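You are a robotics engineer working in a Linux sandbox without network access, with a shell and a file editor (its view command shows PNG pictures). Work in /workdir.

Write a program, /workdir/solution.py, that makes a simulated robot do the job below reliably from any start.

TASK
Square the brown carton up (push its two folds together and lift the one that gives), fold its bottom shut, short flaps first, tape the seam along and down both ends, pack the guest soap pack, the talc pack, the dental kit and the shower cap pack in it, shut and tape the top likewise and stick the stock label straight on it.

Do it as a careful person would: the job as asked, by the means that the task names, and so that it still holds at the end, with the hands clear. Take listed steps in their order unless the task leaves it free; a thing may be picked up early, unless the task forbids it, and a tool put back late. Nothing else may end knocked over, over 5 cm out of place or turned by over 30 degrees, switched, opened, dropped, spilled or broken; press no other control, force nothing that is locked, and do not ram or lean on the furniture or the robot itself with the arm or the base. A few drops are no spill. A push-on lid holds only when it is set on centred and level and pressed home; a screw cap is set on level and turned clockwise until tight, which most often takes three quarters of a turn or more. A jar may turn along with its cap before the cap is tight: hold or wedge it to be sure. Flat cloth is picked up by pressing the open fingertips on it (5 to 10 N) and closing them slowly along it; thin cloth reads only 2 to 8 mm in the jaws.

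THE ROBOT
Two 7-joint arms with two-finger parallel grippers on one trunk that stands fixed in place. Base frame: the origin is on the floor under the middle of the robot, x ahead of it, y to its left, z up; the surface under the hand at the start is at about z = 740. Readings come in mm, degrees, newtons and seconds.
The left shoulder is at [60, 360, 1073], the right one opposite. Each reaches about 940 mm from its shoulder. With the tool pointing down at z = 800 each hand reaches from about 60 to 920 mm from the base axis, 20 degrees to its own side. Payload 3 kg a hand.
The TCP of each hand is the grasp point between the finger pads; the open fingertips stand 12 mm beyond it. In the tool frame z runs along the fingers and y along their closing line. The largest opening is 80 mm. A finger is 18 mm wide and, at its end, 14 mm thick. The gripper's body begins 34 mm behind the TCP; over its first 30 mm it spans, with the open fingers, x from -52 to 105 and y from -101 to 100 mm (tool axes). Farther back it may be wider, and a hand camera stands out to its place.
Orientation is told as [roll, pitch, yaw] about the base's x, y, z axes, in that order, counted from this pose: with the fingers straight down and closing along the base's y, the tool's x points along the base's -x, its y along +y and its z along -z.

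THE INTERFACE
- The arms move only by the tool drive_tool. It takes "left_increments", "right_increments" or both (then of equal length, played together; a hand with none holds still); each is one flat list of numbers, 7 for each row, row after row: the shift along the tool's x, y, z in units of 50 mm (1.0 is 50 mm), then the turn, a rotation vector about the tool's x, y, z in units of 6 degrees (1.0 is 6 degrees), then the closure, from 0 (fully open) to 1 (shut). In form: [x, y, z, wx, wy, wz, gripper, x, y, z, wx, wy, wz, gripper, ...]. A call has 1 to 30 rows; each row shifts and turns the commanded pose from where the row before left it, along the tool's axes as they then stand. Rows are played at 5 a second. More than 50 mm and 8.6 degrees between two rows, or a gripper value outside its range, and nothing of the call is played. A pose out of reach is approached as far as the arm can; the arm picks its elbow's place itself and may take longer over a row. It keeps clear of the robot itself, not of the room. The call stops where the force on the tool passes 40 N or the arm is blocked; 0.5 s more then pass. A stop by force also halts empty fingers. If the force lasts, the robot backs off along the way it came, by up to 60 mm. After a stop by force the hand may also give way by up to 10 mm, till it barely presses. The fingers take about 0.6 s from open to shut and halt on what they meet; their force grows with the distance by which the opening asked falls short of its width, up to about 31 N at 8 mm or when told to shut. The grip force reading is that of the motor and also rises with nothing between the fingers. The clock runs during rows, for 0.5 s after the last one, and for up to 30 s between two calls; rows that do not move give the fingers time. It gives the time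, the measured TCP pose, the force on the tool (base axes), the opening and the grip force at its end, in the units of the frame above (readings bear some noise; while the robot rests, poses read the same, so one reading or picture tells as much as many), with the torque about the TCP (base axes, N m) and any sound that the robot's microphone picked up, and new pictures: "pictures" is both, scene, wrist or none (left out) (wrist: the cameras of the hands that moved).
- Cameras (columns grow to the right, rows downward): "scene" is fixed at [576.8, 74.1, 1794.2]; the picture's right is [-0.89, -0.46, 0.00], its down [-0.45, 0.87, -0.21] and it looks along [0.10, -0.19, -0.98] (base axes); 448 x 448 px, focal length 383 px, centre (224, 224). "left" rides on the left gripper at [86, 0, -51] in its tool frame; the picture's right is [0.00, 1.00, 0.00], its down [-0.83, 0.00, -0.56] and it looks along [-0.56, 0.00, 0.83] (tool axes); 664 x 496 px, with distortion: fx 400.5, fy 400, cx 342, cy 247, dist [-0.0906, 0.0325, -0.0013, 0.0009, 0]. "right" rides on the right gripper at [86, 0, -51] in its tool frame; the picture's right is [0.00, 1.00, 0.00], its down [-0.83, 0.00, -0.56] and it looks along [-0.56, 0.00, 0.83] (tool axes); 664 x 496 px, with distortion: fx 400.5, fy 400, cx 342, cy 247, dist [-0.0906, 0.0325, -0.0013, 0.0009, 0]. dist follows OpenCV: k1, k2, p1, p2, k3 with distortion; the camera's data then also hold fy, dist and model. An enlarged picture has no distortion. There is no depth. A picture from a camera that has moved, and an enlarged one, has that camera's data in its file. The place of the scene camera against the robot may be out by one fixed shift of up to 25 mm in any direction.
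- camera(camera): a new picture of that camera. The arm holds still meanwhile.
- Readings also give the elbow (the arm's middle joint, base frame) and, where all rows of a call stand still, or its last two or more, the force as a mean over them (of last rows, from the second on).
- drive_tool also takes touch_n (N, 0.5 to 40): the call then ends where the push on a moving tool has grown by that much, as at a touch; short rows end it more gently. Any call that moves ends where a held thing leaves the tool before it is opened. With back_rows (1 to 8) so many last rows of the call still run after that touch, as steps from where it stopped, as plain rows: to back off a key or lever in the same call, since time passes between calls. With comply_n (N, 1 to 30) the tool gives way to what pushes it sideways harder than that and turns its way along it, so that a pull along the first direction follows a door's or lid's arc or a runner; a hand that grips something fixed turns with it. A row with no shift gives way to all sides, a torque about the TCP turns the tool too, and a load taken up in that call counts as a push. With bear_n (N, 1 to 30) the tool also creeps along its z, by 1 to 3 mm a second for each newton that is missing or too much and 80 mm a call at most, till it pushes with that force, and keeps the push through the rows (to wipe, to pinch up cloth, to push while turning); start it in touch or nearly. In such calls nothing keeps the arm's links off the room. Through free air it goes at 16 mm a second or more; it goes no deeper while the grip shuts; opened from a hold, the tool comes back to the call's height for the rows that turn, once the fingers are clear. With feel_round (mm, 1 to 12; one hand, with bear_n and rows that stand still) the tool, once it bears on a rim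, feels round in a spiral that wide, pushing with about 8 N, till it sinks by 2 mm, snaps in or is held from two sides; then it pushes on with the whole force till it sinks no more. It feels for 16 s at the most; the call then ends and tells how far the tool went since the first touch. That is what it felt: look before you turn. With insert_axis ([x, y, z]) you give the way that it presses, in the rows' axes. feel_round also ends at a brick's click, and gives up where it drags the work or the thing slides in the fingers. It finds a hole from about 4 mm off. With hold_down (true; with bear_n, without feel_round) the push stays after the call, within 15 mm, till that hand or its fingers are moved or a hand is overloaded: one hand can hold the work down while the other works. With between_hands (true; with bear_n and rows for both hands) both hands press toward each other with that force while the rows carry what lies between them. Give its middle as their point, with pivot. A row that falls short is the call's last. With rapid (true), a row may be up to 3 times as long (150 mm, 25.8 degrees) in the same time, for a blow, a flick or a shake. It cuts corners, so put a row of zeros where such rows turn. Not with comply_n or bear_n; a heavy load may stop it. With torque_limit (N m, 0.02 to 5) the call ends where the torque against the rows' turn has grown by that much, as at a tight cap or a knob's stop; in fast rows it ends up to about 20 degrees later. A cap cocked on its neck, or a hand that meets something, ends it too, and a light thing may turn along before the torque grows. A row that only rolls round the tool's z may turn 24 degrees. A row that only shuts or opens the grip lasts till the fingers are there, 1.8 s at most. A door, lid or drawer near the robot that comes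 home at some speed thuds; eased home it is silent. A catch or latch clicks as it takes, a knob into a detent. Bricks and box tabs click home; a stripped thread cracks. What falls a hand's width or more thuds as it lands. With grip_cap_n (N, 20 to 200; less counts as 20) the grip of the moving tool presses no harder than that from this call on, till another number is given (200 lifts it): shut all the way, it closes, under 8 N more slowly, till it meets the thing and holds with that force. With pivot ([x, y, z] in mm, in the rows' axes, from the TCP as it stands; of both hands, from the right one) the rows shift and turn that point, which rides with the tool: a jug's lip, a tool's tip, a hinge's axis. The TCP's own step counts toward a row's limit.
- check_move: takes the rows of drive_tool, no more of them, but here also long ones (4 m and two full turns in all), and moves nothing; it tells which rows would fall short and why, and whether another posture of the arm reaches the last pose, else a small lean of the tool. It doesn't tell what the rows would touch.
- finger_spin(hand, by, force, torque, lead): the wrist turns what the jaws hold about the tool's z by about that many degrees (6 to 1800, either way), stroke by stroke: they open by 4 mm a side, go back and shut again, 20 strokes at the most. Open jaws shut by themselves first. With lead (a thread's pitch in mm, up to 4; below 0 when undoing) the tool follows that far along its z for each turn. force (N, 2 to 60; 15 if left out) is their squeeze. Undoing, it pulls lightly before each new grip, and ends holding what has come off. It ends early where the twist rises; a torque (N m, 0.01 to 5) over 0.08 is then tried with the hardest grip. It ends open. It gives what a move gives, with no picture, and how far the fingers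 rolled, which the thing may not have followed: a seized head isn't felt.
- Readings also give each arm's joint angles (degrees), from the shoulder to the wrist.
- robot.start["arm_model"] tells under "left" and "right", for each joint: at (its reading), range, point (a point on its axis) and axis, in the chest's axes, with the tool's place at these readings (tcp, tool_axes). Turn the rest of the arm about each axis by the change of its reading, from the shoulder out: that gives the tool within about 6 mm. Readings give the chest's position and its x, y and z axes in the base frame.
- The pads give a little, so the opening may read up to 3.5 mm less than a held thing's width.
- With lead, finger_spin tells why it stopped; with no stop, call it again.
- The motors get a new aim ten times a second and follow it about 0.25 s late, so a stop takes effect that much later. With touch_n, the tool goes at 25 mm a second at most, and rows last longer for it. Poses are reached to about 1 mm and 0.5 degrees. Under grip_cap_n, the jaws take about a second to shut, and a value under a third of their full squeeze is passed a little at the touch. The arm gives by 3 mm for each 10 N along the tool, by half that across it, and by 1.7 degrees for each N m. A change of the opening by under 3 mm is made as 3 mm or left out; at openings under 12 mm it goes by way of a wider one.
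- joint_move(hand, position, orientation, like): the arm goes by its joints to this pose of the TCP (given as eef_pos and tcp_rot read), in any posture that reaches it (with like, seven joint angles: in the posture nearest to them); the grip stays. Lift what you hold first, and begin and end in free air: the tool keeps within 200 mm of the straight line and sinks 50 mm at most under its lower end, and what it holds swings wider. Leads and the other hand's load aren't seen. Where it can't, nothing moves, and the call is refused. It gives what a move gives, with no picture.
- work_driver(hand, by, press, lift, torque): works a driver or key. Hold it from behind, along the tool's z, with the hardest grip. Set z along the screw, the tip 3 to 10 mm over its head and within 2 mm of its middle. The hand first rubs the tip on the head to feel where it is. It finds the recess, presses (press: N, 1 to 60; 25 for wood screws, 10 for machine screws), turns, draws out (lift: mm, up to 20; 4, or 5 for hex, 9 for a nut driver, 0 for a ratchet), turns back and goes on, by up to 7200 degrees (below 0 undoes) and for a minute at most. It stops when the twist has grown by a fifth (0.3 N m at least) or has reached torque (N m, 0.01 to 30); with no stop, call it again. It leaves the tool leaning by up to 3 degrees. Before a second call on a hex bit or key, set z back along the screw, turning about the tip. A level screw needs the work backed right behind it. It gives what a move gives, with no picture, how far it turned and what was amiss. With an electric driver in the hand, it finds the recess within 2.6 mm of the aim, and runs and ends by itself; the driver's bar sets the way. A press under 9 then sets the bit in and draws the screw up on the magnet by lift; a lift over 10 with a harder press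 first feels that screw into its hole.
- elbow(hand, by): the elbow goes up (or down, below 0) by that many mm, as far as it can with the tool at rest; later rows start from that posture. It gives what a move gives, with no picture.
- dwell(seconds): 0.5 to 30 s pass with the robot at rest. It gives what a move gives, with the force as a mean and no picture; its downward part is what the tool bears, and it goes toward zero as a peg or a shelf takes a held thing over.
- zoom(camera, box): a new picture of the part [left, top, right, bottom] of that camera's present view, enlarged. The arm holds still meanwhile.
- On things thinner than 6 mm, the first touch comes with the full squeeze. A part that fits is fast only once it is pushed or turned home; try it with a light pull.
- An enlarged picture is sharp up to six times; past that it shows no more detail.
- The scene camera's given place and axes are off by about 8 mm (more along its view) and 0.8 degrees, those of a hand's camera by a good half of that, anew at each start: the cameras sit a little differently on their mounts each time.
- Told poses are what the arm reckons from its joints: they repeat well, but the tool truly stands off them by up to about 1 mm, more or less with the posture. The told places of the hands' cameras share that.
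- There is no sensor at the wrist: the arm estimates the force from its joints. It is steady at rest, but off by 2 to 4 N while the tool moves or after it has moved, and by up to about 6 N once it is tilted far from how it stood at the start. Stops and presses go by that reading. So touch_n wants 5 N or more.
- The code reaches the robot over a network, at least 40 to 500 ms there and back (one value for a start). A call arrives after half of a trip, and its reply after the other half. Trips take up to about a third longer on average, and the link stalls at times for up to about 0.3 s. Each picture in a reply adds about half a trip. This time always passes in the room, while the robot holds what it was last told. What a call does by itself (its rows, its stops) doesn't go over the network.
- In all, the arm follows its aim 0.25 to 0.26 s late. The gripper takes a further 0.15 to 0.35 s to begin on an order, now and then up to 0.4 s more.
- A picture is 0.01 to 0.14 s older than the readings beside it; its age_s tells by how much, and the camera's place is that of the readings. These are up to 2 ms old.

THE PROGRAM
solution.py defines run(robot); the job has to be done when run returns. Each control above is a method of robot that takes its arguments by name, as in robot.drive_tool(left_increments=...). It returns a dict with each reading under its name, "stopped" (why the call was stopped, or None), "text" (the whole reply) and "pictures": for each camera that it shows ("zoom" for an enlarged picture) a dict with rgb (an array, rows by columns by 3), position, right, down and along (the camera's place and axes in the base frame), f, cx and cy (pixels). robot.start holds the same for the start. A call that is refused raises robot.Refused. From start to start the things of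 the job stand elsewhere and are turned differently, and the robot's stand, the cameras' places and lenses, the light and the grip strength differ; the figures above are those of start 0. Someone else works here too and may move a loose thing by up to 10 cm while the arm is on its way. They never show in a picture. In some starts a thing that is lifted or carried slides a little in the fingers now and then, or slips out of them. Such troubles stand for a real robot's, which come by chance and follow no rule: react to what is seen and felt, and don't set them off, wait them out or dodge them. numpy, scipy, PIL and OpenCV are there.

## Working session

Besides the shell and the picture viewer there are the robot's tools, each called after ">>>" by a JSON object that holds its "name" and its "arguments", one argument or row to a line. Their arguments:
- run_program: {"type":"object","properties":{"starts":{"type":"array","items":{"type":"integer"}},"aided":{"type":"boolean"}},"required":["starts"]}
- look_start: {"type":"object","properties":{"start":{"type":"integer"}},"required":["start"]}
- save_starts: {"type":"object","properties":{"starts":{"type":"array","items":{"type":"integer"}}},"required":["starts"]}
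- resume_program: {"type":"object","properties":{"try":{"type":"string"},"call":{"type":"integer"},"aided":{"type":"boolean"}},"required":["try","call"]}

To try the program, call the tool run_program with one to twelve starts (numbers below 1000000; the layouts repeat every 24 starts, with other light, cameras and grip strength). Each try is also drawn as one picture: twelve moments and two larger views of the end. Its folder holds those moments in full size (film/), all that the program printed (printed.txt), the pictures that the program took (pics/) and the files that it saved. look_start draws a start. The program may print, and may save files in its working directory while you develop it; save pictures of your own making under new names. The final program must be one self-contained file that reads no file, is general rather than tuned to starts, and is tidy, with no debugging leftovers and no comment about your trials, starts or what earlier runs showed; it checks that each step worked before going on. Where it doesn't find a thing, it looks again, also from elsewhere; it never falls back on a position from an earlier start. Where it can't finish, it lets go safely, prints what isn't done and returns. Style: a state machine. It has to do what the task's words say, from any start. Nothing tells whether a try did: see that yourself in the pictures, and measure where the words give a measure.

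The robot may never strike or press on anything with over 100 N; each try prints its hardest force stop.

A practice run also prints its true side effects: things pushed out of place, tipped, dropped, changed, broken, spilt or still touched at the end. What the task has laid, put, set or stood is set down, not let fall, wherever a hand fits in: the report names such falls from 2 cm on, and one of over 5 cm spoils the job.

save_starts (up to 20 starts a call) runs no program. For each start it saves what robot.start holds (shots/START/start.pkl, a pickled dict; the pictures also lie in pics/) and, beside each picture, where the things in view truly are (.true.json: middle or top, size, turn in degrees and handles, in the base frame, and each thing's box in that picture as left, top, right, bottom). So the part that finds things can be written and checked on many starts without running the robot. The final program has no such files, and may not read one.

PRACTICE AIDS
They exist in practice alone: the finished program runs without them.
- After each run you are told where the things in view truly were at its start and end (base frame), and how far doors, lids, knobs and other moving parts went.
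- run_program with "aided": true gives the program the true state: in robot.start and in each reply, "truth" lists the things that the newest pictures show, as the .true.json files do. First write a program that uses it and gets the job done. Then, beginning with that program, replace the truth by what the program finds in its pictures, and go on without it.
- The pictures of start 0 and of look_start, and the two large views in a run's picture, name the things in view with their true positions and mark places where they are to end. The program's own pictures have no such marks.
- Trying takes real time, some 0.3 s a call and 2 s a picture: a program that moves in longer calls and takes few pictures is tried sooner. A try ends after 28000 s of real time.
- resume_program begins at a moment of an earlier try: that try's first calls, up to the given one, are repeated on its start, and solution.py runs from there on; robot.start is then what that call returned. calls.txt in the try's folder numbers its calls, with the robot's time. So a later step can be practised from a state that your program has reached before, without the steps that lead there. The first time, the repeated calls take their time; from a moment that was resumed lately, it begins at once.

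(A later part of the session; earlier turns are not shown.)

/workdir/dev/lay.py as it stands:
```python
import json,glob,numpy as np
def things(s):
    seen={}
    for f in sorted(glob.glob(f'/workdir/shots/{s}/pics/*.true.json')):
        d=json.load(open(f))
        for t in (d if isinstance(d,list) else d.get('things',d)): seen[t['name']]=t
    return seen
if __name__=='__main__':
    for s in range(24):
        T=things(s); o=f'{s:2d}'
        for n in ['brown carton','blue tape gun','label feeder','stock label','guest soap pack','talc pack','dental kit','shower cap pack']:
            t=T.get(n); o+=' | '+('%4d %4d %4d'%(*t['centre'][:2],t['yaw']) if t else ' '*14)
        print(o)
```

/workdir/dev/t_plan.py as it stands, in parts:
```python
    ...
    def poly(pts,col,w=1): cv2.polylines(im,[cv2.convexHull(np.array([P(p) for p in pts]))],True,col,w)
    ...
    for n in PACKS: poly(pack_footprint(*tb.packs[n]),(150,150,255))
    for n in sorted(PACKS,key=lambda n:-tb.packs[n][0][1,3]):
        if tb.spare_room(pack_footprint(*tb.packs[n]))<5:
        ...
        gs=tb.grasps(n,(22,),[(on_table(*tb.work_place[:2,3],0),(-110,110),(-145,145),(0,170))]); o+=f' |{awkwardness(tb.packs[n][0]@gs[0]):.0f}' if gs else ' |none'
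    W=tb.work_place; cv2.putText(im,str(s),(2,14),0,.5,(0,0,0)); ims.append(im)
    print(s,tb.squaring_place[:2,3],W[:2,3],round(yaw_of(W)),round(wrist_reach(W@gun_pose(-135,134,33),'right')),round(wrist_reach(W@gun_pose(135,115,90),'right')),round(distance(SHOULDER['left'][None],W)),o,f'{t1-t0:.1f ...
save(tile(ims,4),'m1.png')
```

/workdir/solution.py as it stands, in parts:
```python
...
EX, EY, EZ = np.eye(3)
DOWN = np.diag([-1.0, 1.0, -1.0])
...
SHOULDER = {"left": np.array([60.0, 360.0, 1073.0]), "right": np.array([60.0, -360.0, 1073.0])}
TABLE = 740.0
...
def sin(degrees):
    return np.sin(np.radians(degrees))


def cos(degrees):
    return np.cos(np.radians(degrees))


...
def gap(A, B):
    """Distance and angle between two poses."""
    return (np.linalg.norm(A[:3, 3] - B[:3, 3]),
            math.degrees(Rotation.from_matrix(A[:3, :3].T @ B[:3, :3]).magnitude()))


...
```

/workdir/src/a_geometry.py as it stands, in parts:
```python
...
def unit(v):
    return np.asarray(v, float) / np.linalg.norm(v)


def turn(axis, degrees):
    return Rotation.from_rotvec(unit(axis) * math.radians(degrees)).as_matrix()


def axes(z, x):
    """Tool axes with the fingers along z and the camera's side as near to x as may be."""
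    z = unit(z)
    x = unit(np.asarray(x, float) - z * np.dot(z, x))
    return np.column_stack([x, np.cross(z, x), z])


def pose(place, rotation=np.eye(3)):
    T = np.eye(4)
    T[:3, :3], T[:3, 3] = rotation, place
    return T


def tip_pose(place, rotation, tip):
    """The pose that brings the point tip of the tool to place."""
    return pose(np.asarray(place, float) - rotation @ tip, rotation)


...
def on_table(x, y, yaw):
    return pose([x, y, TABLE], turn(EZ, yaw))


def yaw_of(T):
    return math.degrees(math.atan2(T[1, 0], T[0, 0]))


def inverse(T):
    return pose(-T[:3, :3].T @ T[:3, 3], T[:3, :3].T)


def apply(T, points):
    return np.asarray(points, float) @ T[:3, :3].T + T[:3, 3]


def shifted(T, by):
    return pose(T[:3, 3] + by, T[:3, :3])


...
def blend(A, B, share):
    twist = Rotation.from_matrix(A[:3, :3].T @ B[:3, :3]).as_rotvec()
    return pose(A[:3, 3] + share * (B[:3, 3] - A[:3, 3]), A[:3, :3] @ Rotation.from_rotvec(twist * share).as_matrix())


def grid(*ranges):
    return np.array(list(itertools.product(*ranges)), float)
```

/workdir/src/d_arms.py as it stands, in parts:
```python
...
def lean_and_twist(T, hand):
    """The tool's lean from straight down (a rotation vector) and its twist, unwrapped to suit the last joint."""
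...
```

View /workdir/dev/m1.png

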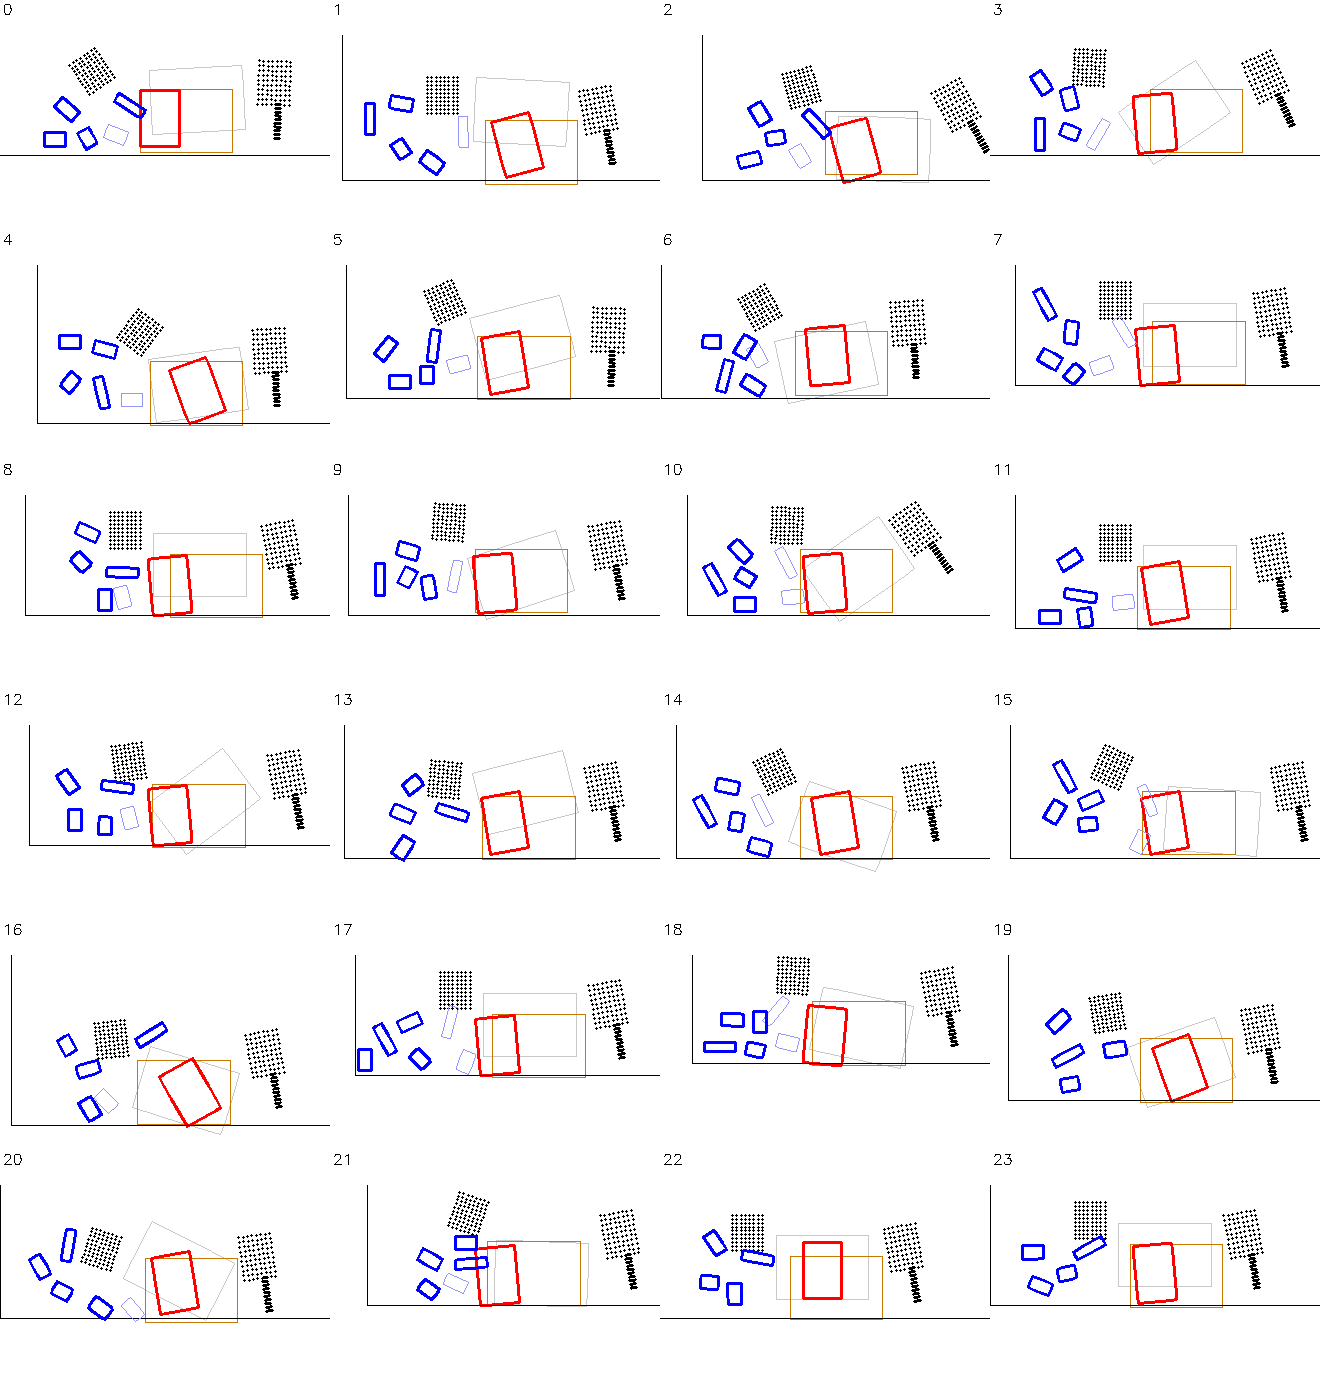

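```bash
cd /workdir; cat > src/e_plan.py <<'EOF'


# ---------------------------------------------------------------- planning

GUN_GRASP = pose([-32, -17.5, 31], DOWN)
ROLLER = np.array([141.0, -50.0, 29.0])
LEG = 47
PACKING_PITCH = 22
HAND_SHAPE = np.vstack([grid((-24, 0, 24), np.linspace(-101, 101, 15), (-36, -90)), grid((-50, 98), (-15, 15), [-45]),
                        grid([112], (-15, 15), [-66]), grid((-44, 44), (-40, 40, 105), (-125, -170))])


def gun_pose(x, z, pitch):
    """The hand that holds the gun's roller at x along the seam and z above the table, pitched nose down."""
    return tip_pose([x, 0, z], turn(EY, pitch) @ turn(EX, 90), ROLLER) @ GUN_GRASP


def pitched(pitch):
    return axes([sin(pitch), 0, -cos(pitch)], EX)


def wrist(T, hand):
    """Where the wrist is, seen from the shoulder."""
    return T[:3, 3] - 207 * T[:3, 2] - SHOULDER[hand]


def lack(have, need):
    return max(0.0, need - have)


def awkwardness(T):
    """A cost for poses that take the left arm near the end of its reach or of its last joint, or fold its wrist."""
    arm = wrist(T, "left")
    reach, backward = np.linalg.norm(arm), -unit(arm[:2]) @ T[:2, 2]
    last_joint = lean_and_twist(T, "left")[1] - math.degrees(math.atan2(arm[1], arm[0]))
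    return (2 * lack(last_joint, -190) + 2 * lack(100, last_joint) + lack(745, reach) + lack(reach, 380)
            + 0.5 * max(backward, 0) * lack(reach, 680))


def footprint(frame, xs, ys):
    return apply(frame, grid(np.linspace(*xs, 10), np.linspace(*ys, 8), [0]))


def pack_box(frame, size):
    return frame, (-size[0] / 2, size[0] / 2), (-size[1] / 2, size[1] / 2), (-50, size[2])


def pack_footprint(frame, size):
    return footprint(*pack_box(frame, size)[:3])


def room(points, frame, *spans):
    """How far the points keep outside a box in this frame; below zero where they enter it."""
    local = apply(inverse(frame), points)[:, :len(spans)]
    low, high = np.array(spans, float).T
    beyond = np.maximum(low - local, local - high)
    return (np.linalg.norm(beyond.clip(0), axis=1) + beyond.max(axis=1).clip(max=0)).min()


def distance(points, frame):
    return np.linalg.norm(points[:, :2] - frame[:2, 3], axis=1).min()


def squaring_room(points, place):
    return min(room(points, place, (-130, 130), (-262, 150)), room(points, place, (-45, 75), (0, 262)),
               distance(points, place) - 145)


def working_room(points, place):
    return min(room(points, place, (-35, 35), (-205, 205)), distance(points, place) - 150)


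def open_carton_box(place):
    return on_table(*place[:2, 3], 0), (-120, 120), (-152, 152), (-50, 172)


class Table:
    """What lies where on the table, and the places chosen for the work."""

    def __init__(self, front, left_end):
        self.front, self.left_end = front, left_end
        self.gun = self.feeder = self.squaring_place = self.work_place = None
        self.packs = {}
        self.flat_way = []

    def tall_things(self):
        return np.vstack([footprint(self.feeder, (-57, 84), (-60, 60)), footprint(self.gun, (-153, -20), (-28, -7)),
                          footprint(self.gun, (-20, 153), (-62, 64))])

    def choose_places(self, flat):
        """Chooses where to square the carton, and where and how turned to do the rest."""
        tall = self.tall_things()
        packs = [pack_footprint(*pack) for pack in self.packs.values()]
        label_way = footprint(self.feeder, (-230, -57), (-40, 110))
        spots = grid(np.arange(self.front + 110, self.front + 200, 10), np.arange(-320, 20, 10))

        def way(place):
            return [blend(flat, place, share) for share in np.linspace(0.2, 1, 5)]

        def squaring_cost(place):
            crowding = (lack(room(tall, place, (-127, 127), (-262, 190)), 15)
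                        + lack(room(tall, place, (-50, 50), (-340, 0)), 15)
                        + lack(room(tall, place, (-105, 105), (0, 262)), 10) + lack(distance(tall, place), 155)
                        + lack(min(room(tall, frame, (-127, 127), (-260, 110)) for frame in way(place)), 8))
            return (10 * crowding + 25 * sum(squaring_room(pack, place) < 5 for pack in packs)
                    + 0.5 * lack(place[0, 3], self.front + 135) + 0.5 * lack(place[0, 3], 520)
                    + 0.1 * np.linalg.norm(place[:2, 3] - (600, -170)))

        def work_cost(place):
            crowding = (lack(distance(tall, place), 180) + lack(room(tall, place, (-110, 110), (-230, 230)), 10)
                        + lack(room(label_way, place, (-114, 114), (-79, 79)), 15))
            straining = (lack(np.linalg.norm(wrist(place @ gun_pose(-135, 181 - LEG, 33), "right")), 345)
                         + lack(780, np.linalg.norm(wrist(place @ gun_pose(135, 115, 90), "right")))
                         + lack(790, distance(SHOULDER["left"][None], place)))
            return (10 * crowding + 3 * straining + 15 * sum(working_room(pack, place) < 5 for pack in packs)
                    + lack(place[0, 3], self.front + 130) + lack(100, gap(place, self.squaring_place)[0])
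                    + 0.5 * abs(yaw_of(place)))

        self.squaring_place = min((on_table(*spot, 0) for spot in spots), key=squaring_cost)
        self.flat_way = [flat] + way(self.squaring_place)
        self.work_place = min((on_table(*spot, yaw) for spot in spots for yaw in range(-20, 36, 5)), key=work_cost)

    def spare_room(self, points):
        """How far a pack with this footprint keeps out of the way of the work that is still to do."""
        rooms = [room(points, frame, (-127, 127), (-260, 110)) for frame in self.flat_way]
        rooms += [squaring_room(points, self.squaring_place)] if self.flat_way else []
        return min([working_room(points, self.work_place)] + rooms)

    def hand_room(self, T, opening, name, boxes):
        """How far a hand at this pose, and on its way down to it, keeps from the boxes and all things but one pack."""
        fingers = grid((-9, 9), np.outer((-1, 1), (opening / 2, opening / 2 + 15)).ravel(), (12, -10))
        points = apply(T, np.vstack([HAND_SHAPE, fingers]))
        boxes = [*boxes, (self.feeder, (-30, 84), (-60, 60), (-50, 76)), (self.feeder, (-57, 0), (-38, 38), (-50, 76))]
        boxes += [pack_box(*pack) for other, pack in self.packs.items() if other != name]
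        return min(points[:, 2].min() - TABLE, *(room(points, *box) for box in boxes))

    def grasps(self, name, frame, boxes, pitches=(PACKING_PITCH,), shares=(0,)):
        """Clear grasps of a pack in this frame, the easiest first: the left hand's pose in the frame, and its opening."""
        size = self.packs[name][1]
        options = []
        for pitch, share, flip, roll in itertools.product(pitches, shares, (0, 180), (0, -9, 9, -18, 18)):
            grasp = pose([share * size[0], 0, size[2] - 2], turn(EZ, flip) @ turn(EX, roll) @ pitched(pitch))
            clear, opening = max((min(10, self.hand_room(frame @ grasp, opening, name, boxes)), opening)
                                 for opening in (min(80, size[1] + 24), size[1] + 12))
            if clear > 2:
                cost = abs(roll) + 80 * abs(share) + 8 * lack(clear, 8) + awkwardness(frame @ grasp)
                options.append((cost, grasp, opening))
        return sorted(options, key=lambda option: option[0])

    def packing_cost(self, name, frame):
        """How hard it will be to take a pack from this frame once the carton stands open."""
        return min((cost for cost, *_ in self.grasps(name, frame, [open_carton_box(self.work_place)])), default=1000)

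    def well_placed(self, name):
        frame, size = self.packs[name]
        return self.spare_room(pack_footprint(frame, size)) > 5 and self.packing_cost(name, frame) < 50

    def parking(self, name, boxes):
        """A grasp of a pack, its opening, and a free place for the pack from which it is easy to take again."""
        frame, size = self.packs[name]
        others = np.vstack([self.tall_things()] + [pack_footprint(*pack) for other, pack in self.packs.items()
                                                   if other != name])
        places = []
        for x, y, yaw in grid(np.arange(self.front + 35, 860, 20), np.arange(0, self.left_end - 30, 20),
                              range(0, 180, 30)):
            place = on_table(x, y, yaw)
            points = pack_footprint(place, size)
            inside = min(points[:, 0].min() - self.front, self.left_end - points[:, 1].max())
            if inside > 10 and (apart := room(others, *pack_box(place, size)[:3])) > 10 and self.spare_room(points) > 12:
                cost = lack(apart, 45) + lack(inside, 25) + 0.05 * gap(place, frame)[0]
                places.append((cost + min(awkwardness(place @ pose(30 * EZ, turn(EZ, flip) @ pitched(PACKING_PITCH)))
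                                          for flip in (0, 180)), place))
        places = (place for _, place in sorted(places, key=lambda option: option[0]))
        places = list(itertools.islice((place for place in places if self.packing_cost(name, place) < 25), 25))
        options = []
        for cost, grasp, opening in self.grasps(name, frame, boxes, (0, 22, -22), (0, -0.2, 0.2, -0.35, 0.35))[:12]:
            for (rank, place), flip in itertools.product(enumerate(places), (0, 180)):
                place = place @ pose([0, 0, 0], turn(EZ, flip))
                if self.hand_room(place @ grasp, size[1] + 12, name, boxes) > 6:
                    strain = awkwardness(place @ grasp) + 0.03 * gap(place, frame)[1]
                    options.append((cost + rank + strain, grasp, opening, place))
        return min(options, key=lambda option: option[0])[1:] if options else None
EOF
cd dev; python3 - <<'EOF'
s=open('t_plan.py').read()
a=s.index("    for n in sorted(PACKS,key"); b=s.index("    W=tb.work_place")
s=s[:a]+'''    for _ in range(8):
        bad=[n for n in sorted(PACKS,key=lambda n:tb.packs[n][0][0,3]) if not tb.well_placed(n)]
        if not bad: break
        for n in bad:
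            p=tb.parking(n,[])
            if p: 
                g,op,pl=p; o+=f' {n[:4]}(s{g[0,3]:.0f} a{awkwardness(tb.packs[n][0]@g):.0f}/{awkwardness(pl@g):.0f})'; tb.packs[n]=(pl,tb.packs[n][1]); break
        else: o+=' STUCK '+str(bad); break
    for n in PACKS:
        poly(pack_footprint(*tb.packs[n]),(0,0,255),2); o+=f' |{tb.packing_cost(n,tb.packs[n][0]):.0f}'
'''+s[b:]
s=s.replace("round(wrist_reach(W@gun_pose(-135,134,33),'right')),round(wrist_reach(W@gun_pose(135,115,90),'right')),","")
open('t_plan.py','w').write(s)
EOF
python3 t_plan.py
```

```text
0 [ 657. -170.] [ 667. -140.] 0 786  gues(s0 a0/0) dent(s0 a0/0) |0 |0 |7 |0 1.2 1.8s
1 [ 530. -230.] [ 560. -250.] 15 789  dent(s0 a0/0) |0 |1 |0 |0 1.2 0.9s
2 [ 568. -270.] [ 538. -280.] 15 799  gues(s0 a0/0) dent(s0 a0/0) |17 |0 |0 |0 1.2 1.6s
3 [ 657. -250.] [ 647. -160.] 5 784  dent(s0 a0/0) |0 |0 |2 |0 1.2 0.8s
4 [ 487. -210.] [ 497. -290.] 20 783  gues(s0 a0/0) |0 |0 |18 |0 1.3 0.9s
5 [ 588. -200.] [ 598. -220.] 20 791  gues(s0 a0/0) |0 |0 |0 |0 1.3 0.9s
6 [ 607. -150.] [ 637. -170.] 5 783  gues(s0 a0/0) |6 |0 |0 |0 1.2 1.0s
7 [ 648. -260.] [ 638. -170.] 5 784  gues(s0 a0/0) dent(s0 a10/0) |0 |15 |10 |0 1.3 1.5s
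8 [ 637. -290.] [ 637. -180.] 5 790  gues(s0 a0/0) dent(s0 a0/0) |50 |2 |0 |0 1.2 1.5s
9 [ 657. -190.] [ 667. -140.] 0 786  talc(s0 a0/0) dent(s0 a0/0) |0 |0 |0 |0 1.3 1.5s
10 [ 657. -170.] [ 647. -160.] 5 784  gues(s0 a0/0) dent(s0 a0/0) |0 |0 |0 |0 1.3 1.4s
11 [ 588. -200.] [ 608. -200.] 10 784  gues(s0 a0/0) |16 |0 |0 |0 1.3 0.8s
12 [ 637. -220.] [ 637. -180.] 5 790  gues(s0 a0/0) dent(s44 a1/0) |0 |0 |31 |0 1.3 1.4s
13 [ 588. -220.] [ 598. -210.] 15 784  dent(s25 a0/0) show(s0 a0/0) |0 |14 |0 |0 1.3 1.8s
14 [ 588. -170.] [ 608. -200.] 10 784  dent(s0 a0/0) |0 |0 |0 |0 1.3 0.8s
15 [ 608. -220.] [ 608. -200.] 10 784  gues(s0 a0/0) dent(s0 a33/0) |9 |0 |3 |0 1.3 1.9s
16 [ 450. -160.] [ 490. -250.] 25 746  gues(s0 a0/0) dent(s0 a27/0) |12 |0 |0 |0 1.3 2.7s
17 [ 637. -260.] [ 637. -170.] 5 783  gues(s0 a0/0) dent(s0 a0/0) |7 |0 |0 |0 1.3 1.5s
18 [ 687. -250.] [ 677. -160.] -5 807  gues(s0 a0/0) dent(s0 a0/0) |0 |0 |0 |0 1.3 1.3s
19 [ 548. -170.] [ 558. -250.] 15 787  gues(s-29 a0/0) |10 |0 |20 |7 1.4 0.9s
20 [ 578. -190.] [ 608. -200.] 10 784  talc(s0 a0/0) STUCK ['dental kit'] |0 |7 |0 |1000 1.4 1.9s
21 [ 647. -240.] [ 627. -190.] 10 790  talc(s0 a0/0) dent(s0 a0/0) STUCK ['guest soap pack'] |0 |1000 |4 |0 1.3 2.1s
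22 [ 588. -130.] [ 638. -170.] 5 784  dent(s-25 a0/0) talc(s0 a0/0) |9 |0 |2 |0 1.3 2.0s
23 [ 637. -170.] [ 657. -110.] 0 760  dent(s44 a0/0) |0 |0 |2 |6 1.3 0.8s
```

```bash
cd /workdir/dev; cat >> t_plan.py <<'EOF'
if len(sys.argv)==2:
    for n in bad:
        f,size=tb.packs[n]; print(n,f[:2,3],yaw_of(f), apply(inverse(tb.feeder),f[:3,3]), yaw_of(inverse(tb.feeder)@f))
        for pitch,share,flip in itertools.product((0,22,-22),(0,-.35,.35),(0,180)):
            print(pitch,share,flip,[round(tb.hand_room(f@pose([share*size[0],0,size[2]-2],turn(EZ,flip)@turn(EX,r)@pitched(pitch)),size[1]+12,n,[])) for r in (-27,-18,-9,0,9,18,27)])
EOF
python3 t_plan.py 20; python3 t_plan.py 21
```

```text
20 [ 578. -190.] [ 608. -200.] 10 784  talc(s0 a0/0) STUCK ['dental kit'] |0 |7 |0 |1000 1.4 2.0s
dental kit [759. 226.] -9.999999999999998 [-11. 130.   0.] 8.0
0 0 0 [-2, 3, -1, -14, -30, -34, -34]
0 0 180 [-34, -34, -30, -14, -1, 3, -2]
0 -0.35 0 [-2, 3, -1, -14, -18, -18, -18]
0 -0.35 180 [-18, -18, -18, -14, -1, 3, -2]
0 0.35 0 [-2, 3, -1, -14, -30, -33, -32]
0 0.35 180 [-32, -33, -30, -14, -1, 3, -2]
22 0 0 [-5, 0, -8, -17, -24, -37, -37]
22 0 180 [-32, -33, -32, -25, -10, 0, -5]
22 -0.35 0 [-5, 0, -1, -8, -18, -21, -21]
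22 -0.35 180 [-30, -26, -26, -25, -12, 0, -5]
22 0.35 0 [-5, 0, -10, -26, -31, -31, -30]
22 0.35 180 [-33, -33, -24, -17, -3, 0, -5]
-22 0 0 [-5, 0, -10, -25, -32, -33, -32]
-22 0 180 [-37, -37, -24, -17, -8, 0, -5]
-22 -0.35 0 [-5, 0, -12, -25, -26, -26, -30]
-22 -0.35 180 [-21, -21, -18, -8, -1, 0, -5]
-22 0.35 0 [-5, 0, -3, -17, -24, -33, -33]
-22 0.35 180 [-30, -31, -31, -26, -10, 0, -5]
21 [ 647. -240.] [ 627. -190.] 10 790  talc(s0 a0/0) dent(s0 a0/0) STUCK ['guest soap pack'] |0 |1000 |4 |0 1.4 2.2s
guest soap pack [769. -43.] -89.99999999999999 [-98. -28.   0.] -70.99999999999999
0 0 0 [-40, -41, -26, -10, -8, -8, -7]
0 0 180 [-7, -8, -8, -10, -26, -41, -40]
0 -0.35 0 [-30, -31, -26, -10, -1, 1, -2]
0 -0.35 180 [-2, 1, -1, -10, -26, -31, -30]
0 0.35 0 [-39, -40, -26, -10, -7, -7, -7]
0 0.35 180 [-7, -7, -7, -10, -26, -40, -39]
22 0 0 [-38, -37, -26, -15, -10, -8, -7]
22 0 180 [-7, -7, -8, -22, -32, -37, -35]
22 -0.35 0 [-28, -28, -20, -13, -2, 1, -5]
22 -0.35 180 [-5, -5, -11, -22, -32, -32, -29]
22 0.35 0 [-36, -37, -29, -22, -11, -6, -5]
22 0.35 180 [-8, -9, -10, -13, -26, -37, -42]
-22 0 0 [-35, -37, -32, -22, -8, -7, -7]
-22 0 180 [-7, -8, -10, -15, -26, -37, -38]
-22 -0.35 0 [-29, -32, -32, -22, -11, -5, -5]
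-22 -0.35 180 [-5, 1, -2, -13, -20, -28, -28]
-22 0.35 0 [-42, -37, -26, -13, -10, -9, -8]
-22 0.35 180 [-5, -6, -11, -22, -29, -37, -36]
```

```bash
cd /workdir; python3 - <<'EOF'
s=open('src/e_plan.py').read()
a=s.index("    def hand_room(")
s=s[:a]+'''    def obstacles(self, name):
        """Boxes round the feeder's body and all packs but the named one."""
        packs = [pack_box(*pack) for other, pack in self.packs.items() if other != name]
        return packs + [(self.feeder, (-30, 84), (-60, 60), (-50, 76))]

    def hand_room(self, T, opening, name, carton):
        """How far a hand at this pose keeps from the carton's box and from all else but the named pack."""
        fingers = grid((-9, 9), np.outer((-1, 1), (opening / 2, opening / 2 + 15)).ravel(), (12, -10))
        points = apply(T, np.vstack([HAND_SHAPE, fingers]))
        under_label = self.feeder, (-57, 0), (-38, 38), (-50, 76)
        return min(points[:, 2].min() - TABLE, *(room(points, *box) for box in [carton, under_label, *self.obstacles(name)]))

    def grasps(self, name, frame, carton, pitches=(0, PACKING_PITCH, -PACKING_PITCH)):
        """Clear grasps of a pack in this frame, the easiest first: cost, the left hand's pose in the frame, opening."""
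        size = self.packs[name][1]
        options = []
        for pitch, flip in itertools.product(pitches, (0, 180)):
            grasp = pose((size[2] - 2) * EZ, turn(EZ, flip) @ pitched(pitch))
            clear, opening = max((min(10, self.hand_room(frame @ grasp, opening, name, carton)), opening)
                                 for opening in (min(80, size[1] + 24), size[1] + 12))
            if clear > 3:
                options.append((8 * lack(clear, 8) + awkwardness(frame @ grasp), grasp, opening))
        return sorted(options, key=lambda option: option[0])

    def packing_cost(self, name, frame):
        """How hard it will be to take a pack from this frame once the carton stands open."""
        grasps = self.grasps(name, frame, open_carton_box(self.work_place), [PACKING_PITCH])
        return grasps[0][0] if grasps else 1000

    def well_placed(self, name):
        frame, size = self.packs[name]
        return self.spare_room(pack_footprint(frame, size)) > 5 and self.packing_cost(name, frame) < 50

    def table_room(self, points):
        return min(points[:, 0].min() - self.front, self.left_end - points[:, 1].max())

    def parking(self, name, carton):
        """A grasp of a pack, its opening, and a free place for the pack from which it is easy to take again."""
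        frame, size = self.packs[name]
        grasps = self.grasps(name, frame, carton)
        if not grasps:
            return None
        others = np.vstack([footprint(*box[:3]) for box in self.obstacles(name)])
        places = []
        for x, y, yaw in grid(np.arange(self.front + 35, 860, 20), np.arange(0, self.left_end - 30, 20), range(0, 180, 30)):
            place = on_table(x, y, yaw)
            points = pack_footprint(place, size)
            inside, apart = self.table_room(points), room(others, *pack_box(place, size)[:3])
            if inside > 10 and apart > 10 and self.spare_room(points) > 12:
                strain = min(awkwardness(place @ pose(30 * EZ, turn(EZ, flip) @ pitched(PACKING_PITCH))) for flip in (0, 180))
                places.append((strain + lack(apart, 45) + lack(inside, 25) + 0.05 * gap(place, frame)[0], place))
        places = (place for _, place in sorted(places, key=lambda option: option[0]) if self.packing_cost(name, place) < 25)
        options = []
        for (rank, place), flip, (cost, grasp, opening) in itertools.product(
                enumerate(itertools.islice(places, 25)), (0, 180), grasps):
            place = place @ pose([0, 0, 0], turn(EZ, flip))
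            if self.hand_room(place @ grasp, size[1] + 12, name, carton) > 6:
                strain = awkwardness(place @ grasp) + 0.03 * gap(place, frame)[1]
                options.append((cost + rank + strain, grasp, opening, place))
        return min(options, key=lambda option: option[0])[1:] if options else None

    def sliding(self, name, carton):
        """For a pack that is hemmed in: the left hand's pose on top of it, and the shift that draws it into the open."""
        frame, size = self.packs[name]
        points = pack_footprint(frame, size)
        options = []
        for length, heading in grid(range(20, 141, 20), range(0, 360, 30)):
            shift = length * turn(EZ, heading) @ EX
            grasps = self.grasps(name, shifted(frame, shift), carton)
            if not grasps or self.table_room(points + shift) < 5:
                continue
            swept = np.vstack([points + share * shift for share in (0.25, 0.5, 0.75, 1)])
            crowding = sum(lack(room(swept, *box[:3]), 3) for box in [carton, *self.obstacles(name)])
            for share, yaw in grid((0, -0.3, 0.3), range(0, 360, 45)):
                press = frame @ pose([share * size[0], 0, size[2] + 12.5], turn(EZ, yaw) @ DOWN)
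                clear = min(self.hand_room(shifted(press, part * shift), 4, name, carton) for part in (0, 1))
                if clear > 4:
                    cost = grasps[0][0] + 20 * crowding + 0.5 * length + 60 * abs(share) + 3 * lack(clear, 12)
                    options.append((cost + awkwardness(press), press, shift))
        return min(options, key=lambda option: option[0])[1:] if options else None
'''
open('src/e_plan.py','w').write(s)
s=open('dev/t_plan.py').read()
a=s.index("    for _ in range(8):"); b=s.index("    for n in PACKS:\n        poly(pack_footprint(*tb.packs[n]),(0,0,255)")
s=s[:a]+'''    box=(flat,(-127,127),(-260,110),(-50,11))
    for _ in range(8):
        bad=[n for n in sorted(PACKS,key=lambda n:tb.packs[n][0][0,3]) if not tb.well_placed(n)]
        if not bad: break
        for n in bad:
            p=tb.parking(n,box)
            if p: 
                g,op,pl=p; o+=f' {n[:4]}(a{awkwardness(tb.packs[n][0]@g):.0f}/{awkwardness(pl@g):.0f})'; tb.packs[n]=(pl,tb.packs[n][1]); break
        else:
            n=bad[0]; p=tb.sliding(n,box)
            if not p: o+=' STUCK '+str(bad); break
            o+=f' slide {n[:4]} {p[1][:2]}'; tb.packs[n]=(shifted(tb.packs[n][0],p[1]),tb.packs[n][1]); poly(pack_footprint(*tb.packs[n]),(0,200,0))
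'''+s[b:s.index("if len(sys.argv)==2")]
open('dev/t_plan.py','w').write(s)
EOF
cd dev; python3 t_plan.py
```

```text
0 [ 657. -170.] [ 667. -140.] 0 786  gues(a0/0) dent(a24/0) |0 |0 |7 |0 1.5 1.7s
1 [ 530. -230.] [ 560. -250.] 15 789  dent(a0/0) |0 |1 |0 |0 1.5 0.8s
2 [ 568. -270.] [ 538. -280.] 15 799  gues(a0/0) dent(a18/0) |17 |0 |0 |0 1.5 1.5s
3 [ 657. -250.] [ 647. -160.] 5 784  dent(a0/0) |0 |0 |2 |0 1.4 0.7s
4 [ 487. -210.] [ 497. -290.] 20 783  gues(a0/0) |0 |0 |18 |0 1.4 0.7s
5 [ 588. -200.] [ 598. -220.] 20 791  gues(a0/0) |0 |0 |0 |0 1.4 0.7s
6 [ 607. -150.] [ 637. -170.] 5 783  gues(a0/0) |6 |0 |0 |0 1.4 0.8s
7 [ 648. -260.] [ 638. -170.] 5 784  gues(a0/0) dent(a10/0) |0 |15 |10 |0 1.4 1.1s
8 [ 637. -290.] [ 637. -180.] 5 790  gues(a0/0) talc(a70/0) slide dent [-17.  10.] dent(a0/0) |0 |2 |0 |0 1.4 2.4s
9 [ 657. -190.] [ 667. -140.] 0 786  talc(a0/0) dent(a0/0) |0 |0 |0 |0 1.4 1.1s
10 [ 657. -170.] [ 647. -160.] 5 784  gues(a0/0) dent(a0/0) |0 |0 |0 |0 1.4 1.0s
11 [ 588. -200.] [ 608. -200.] 10 784  gues(a0/0) |25 |0 |0 |0 1.4 0.7s
12 [ 637. -220.] [ 637. -180.] 5 790  gues(a0/0) slide dent [ 0. 60.] |0 |0 |31 |0 1.4 1.1s
13 [ 588. -220.] [ 598. -210.] 15 784  show(a0/0) slide dent [-10. -17.] dent(a0/0) |0 |14 |0 |0 1.4 2.0s
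14 [ 588. -170.] [ 608. -200.] 10 784  dent(a0/0) |0 |0 |0 |0 1.4 0.6s
15 [ 608. -220.] [ 608. -200.] 10 784  gues(a0/0) dent(a33/0) |11 |0 |3 |0 1.4 1.6s
16 [ 450. -160.] [ 490. -250.] 25 746  gues(a0/0) dent(a27/0) |12 |0 |0 |0 1.4 2.4s
17 [ 637. -260.] [ 637. -170.] 5 783  gues(a0/0) dent(a0/0) |7 |0 |0 |0 1.4 1.1s
18 [ 687. -250.] [ 677. -160.] -5 807  gues(a0/0) dent(a0/0) |0 |0 |0 |0 1.4 0.8s
19 [ 548. -170.] [ 558. -250.] 15 787  slide gues [-40.   0.] gues(a0/0) |16 |0 |20 |7 1.4 1.4s
20 [ 578. -190.] [ 608. -200.] 10 784  talc(a0/0) slide dent [52. 30.] |0 |7 |0 |0 1.4 1.4s
21 [ 647. -240.] [ 627. -190.] 10 790  talc(a0/0) dent(a0/0) slide gues [-69.  40.] gues(a28/0) |0 |0 |4 |0 1.4 2.3s
22 [ 588. -130.] [ 638. -170.] 5 784  slide dent [-60.   0.] dent(a1/0) slide talc [20. 35.] talc(a0/0) |0 |0 |2 |0 1.4 2.5s
23 [ 637. -170.] [ 657. -110.] 0 760  slide dent [ 0. 40.] dent(a0/0) |0 |0 |2 |0 1.4 1.1s
```

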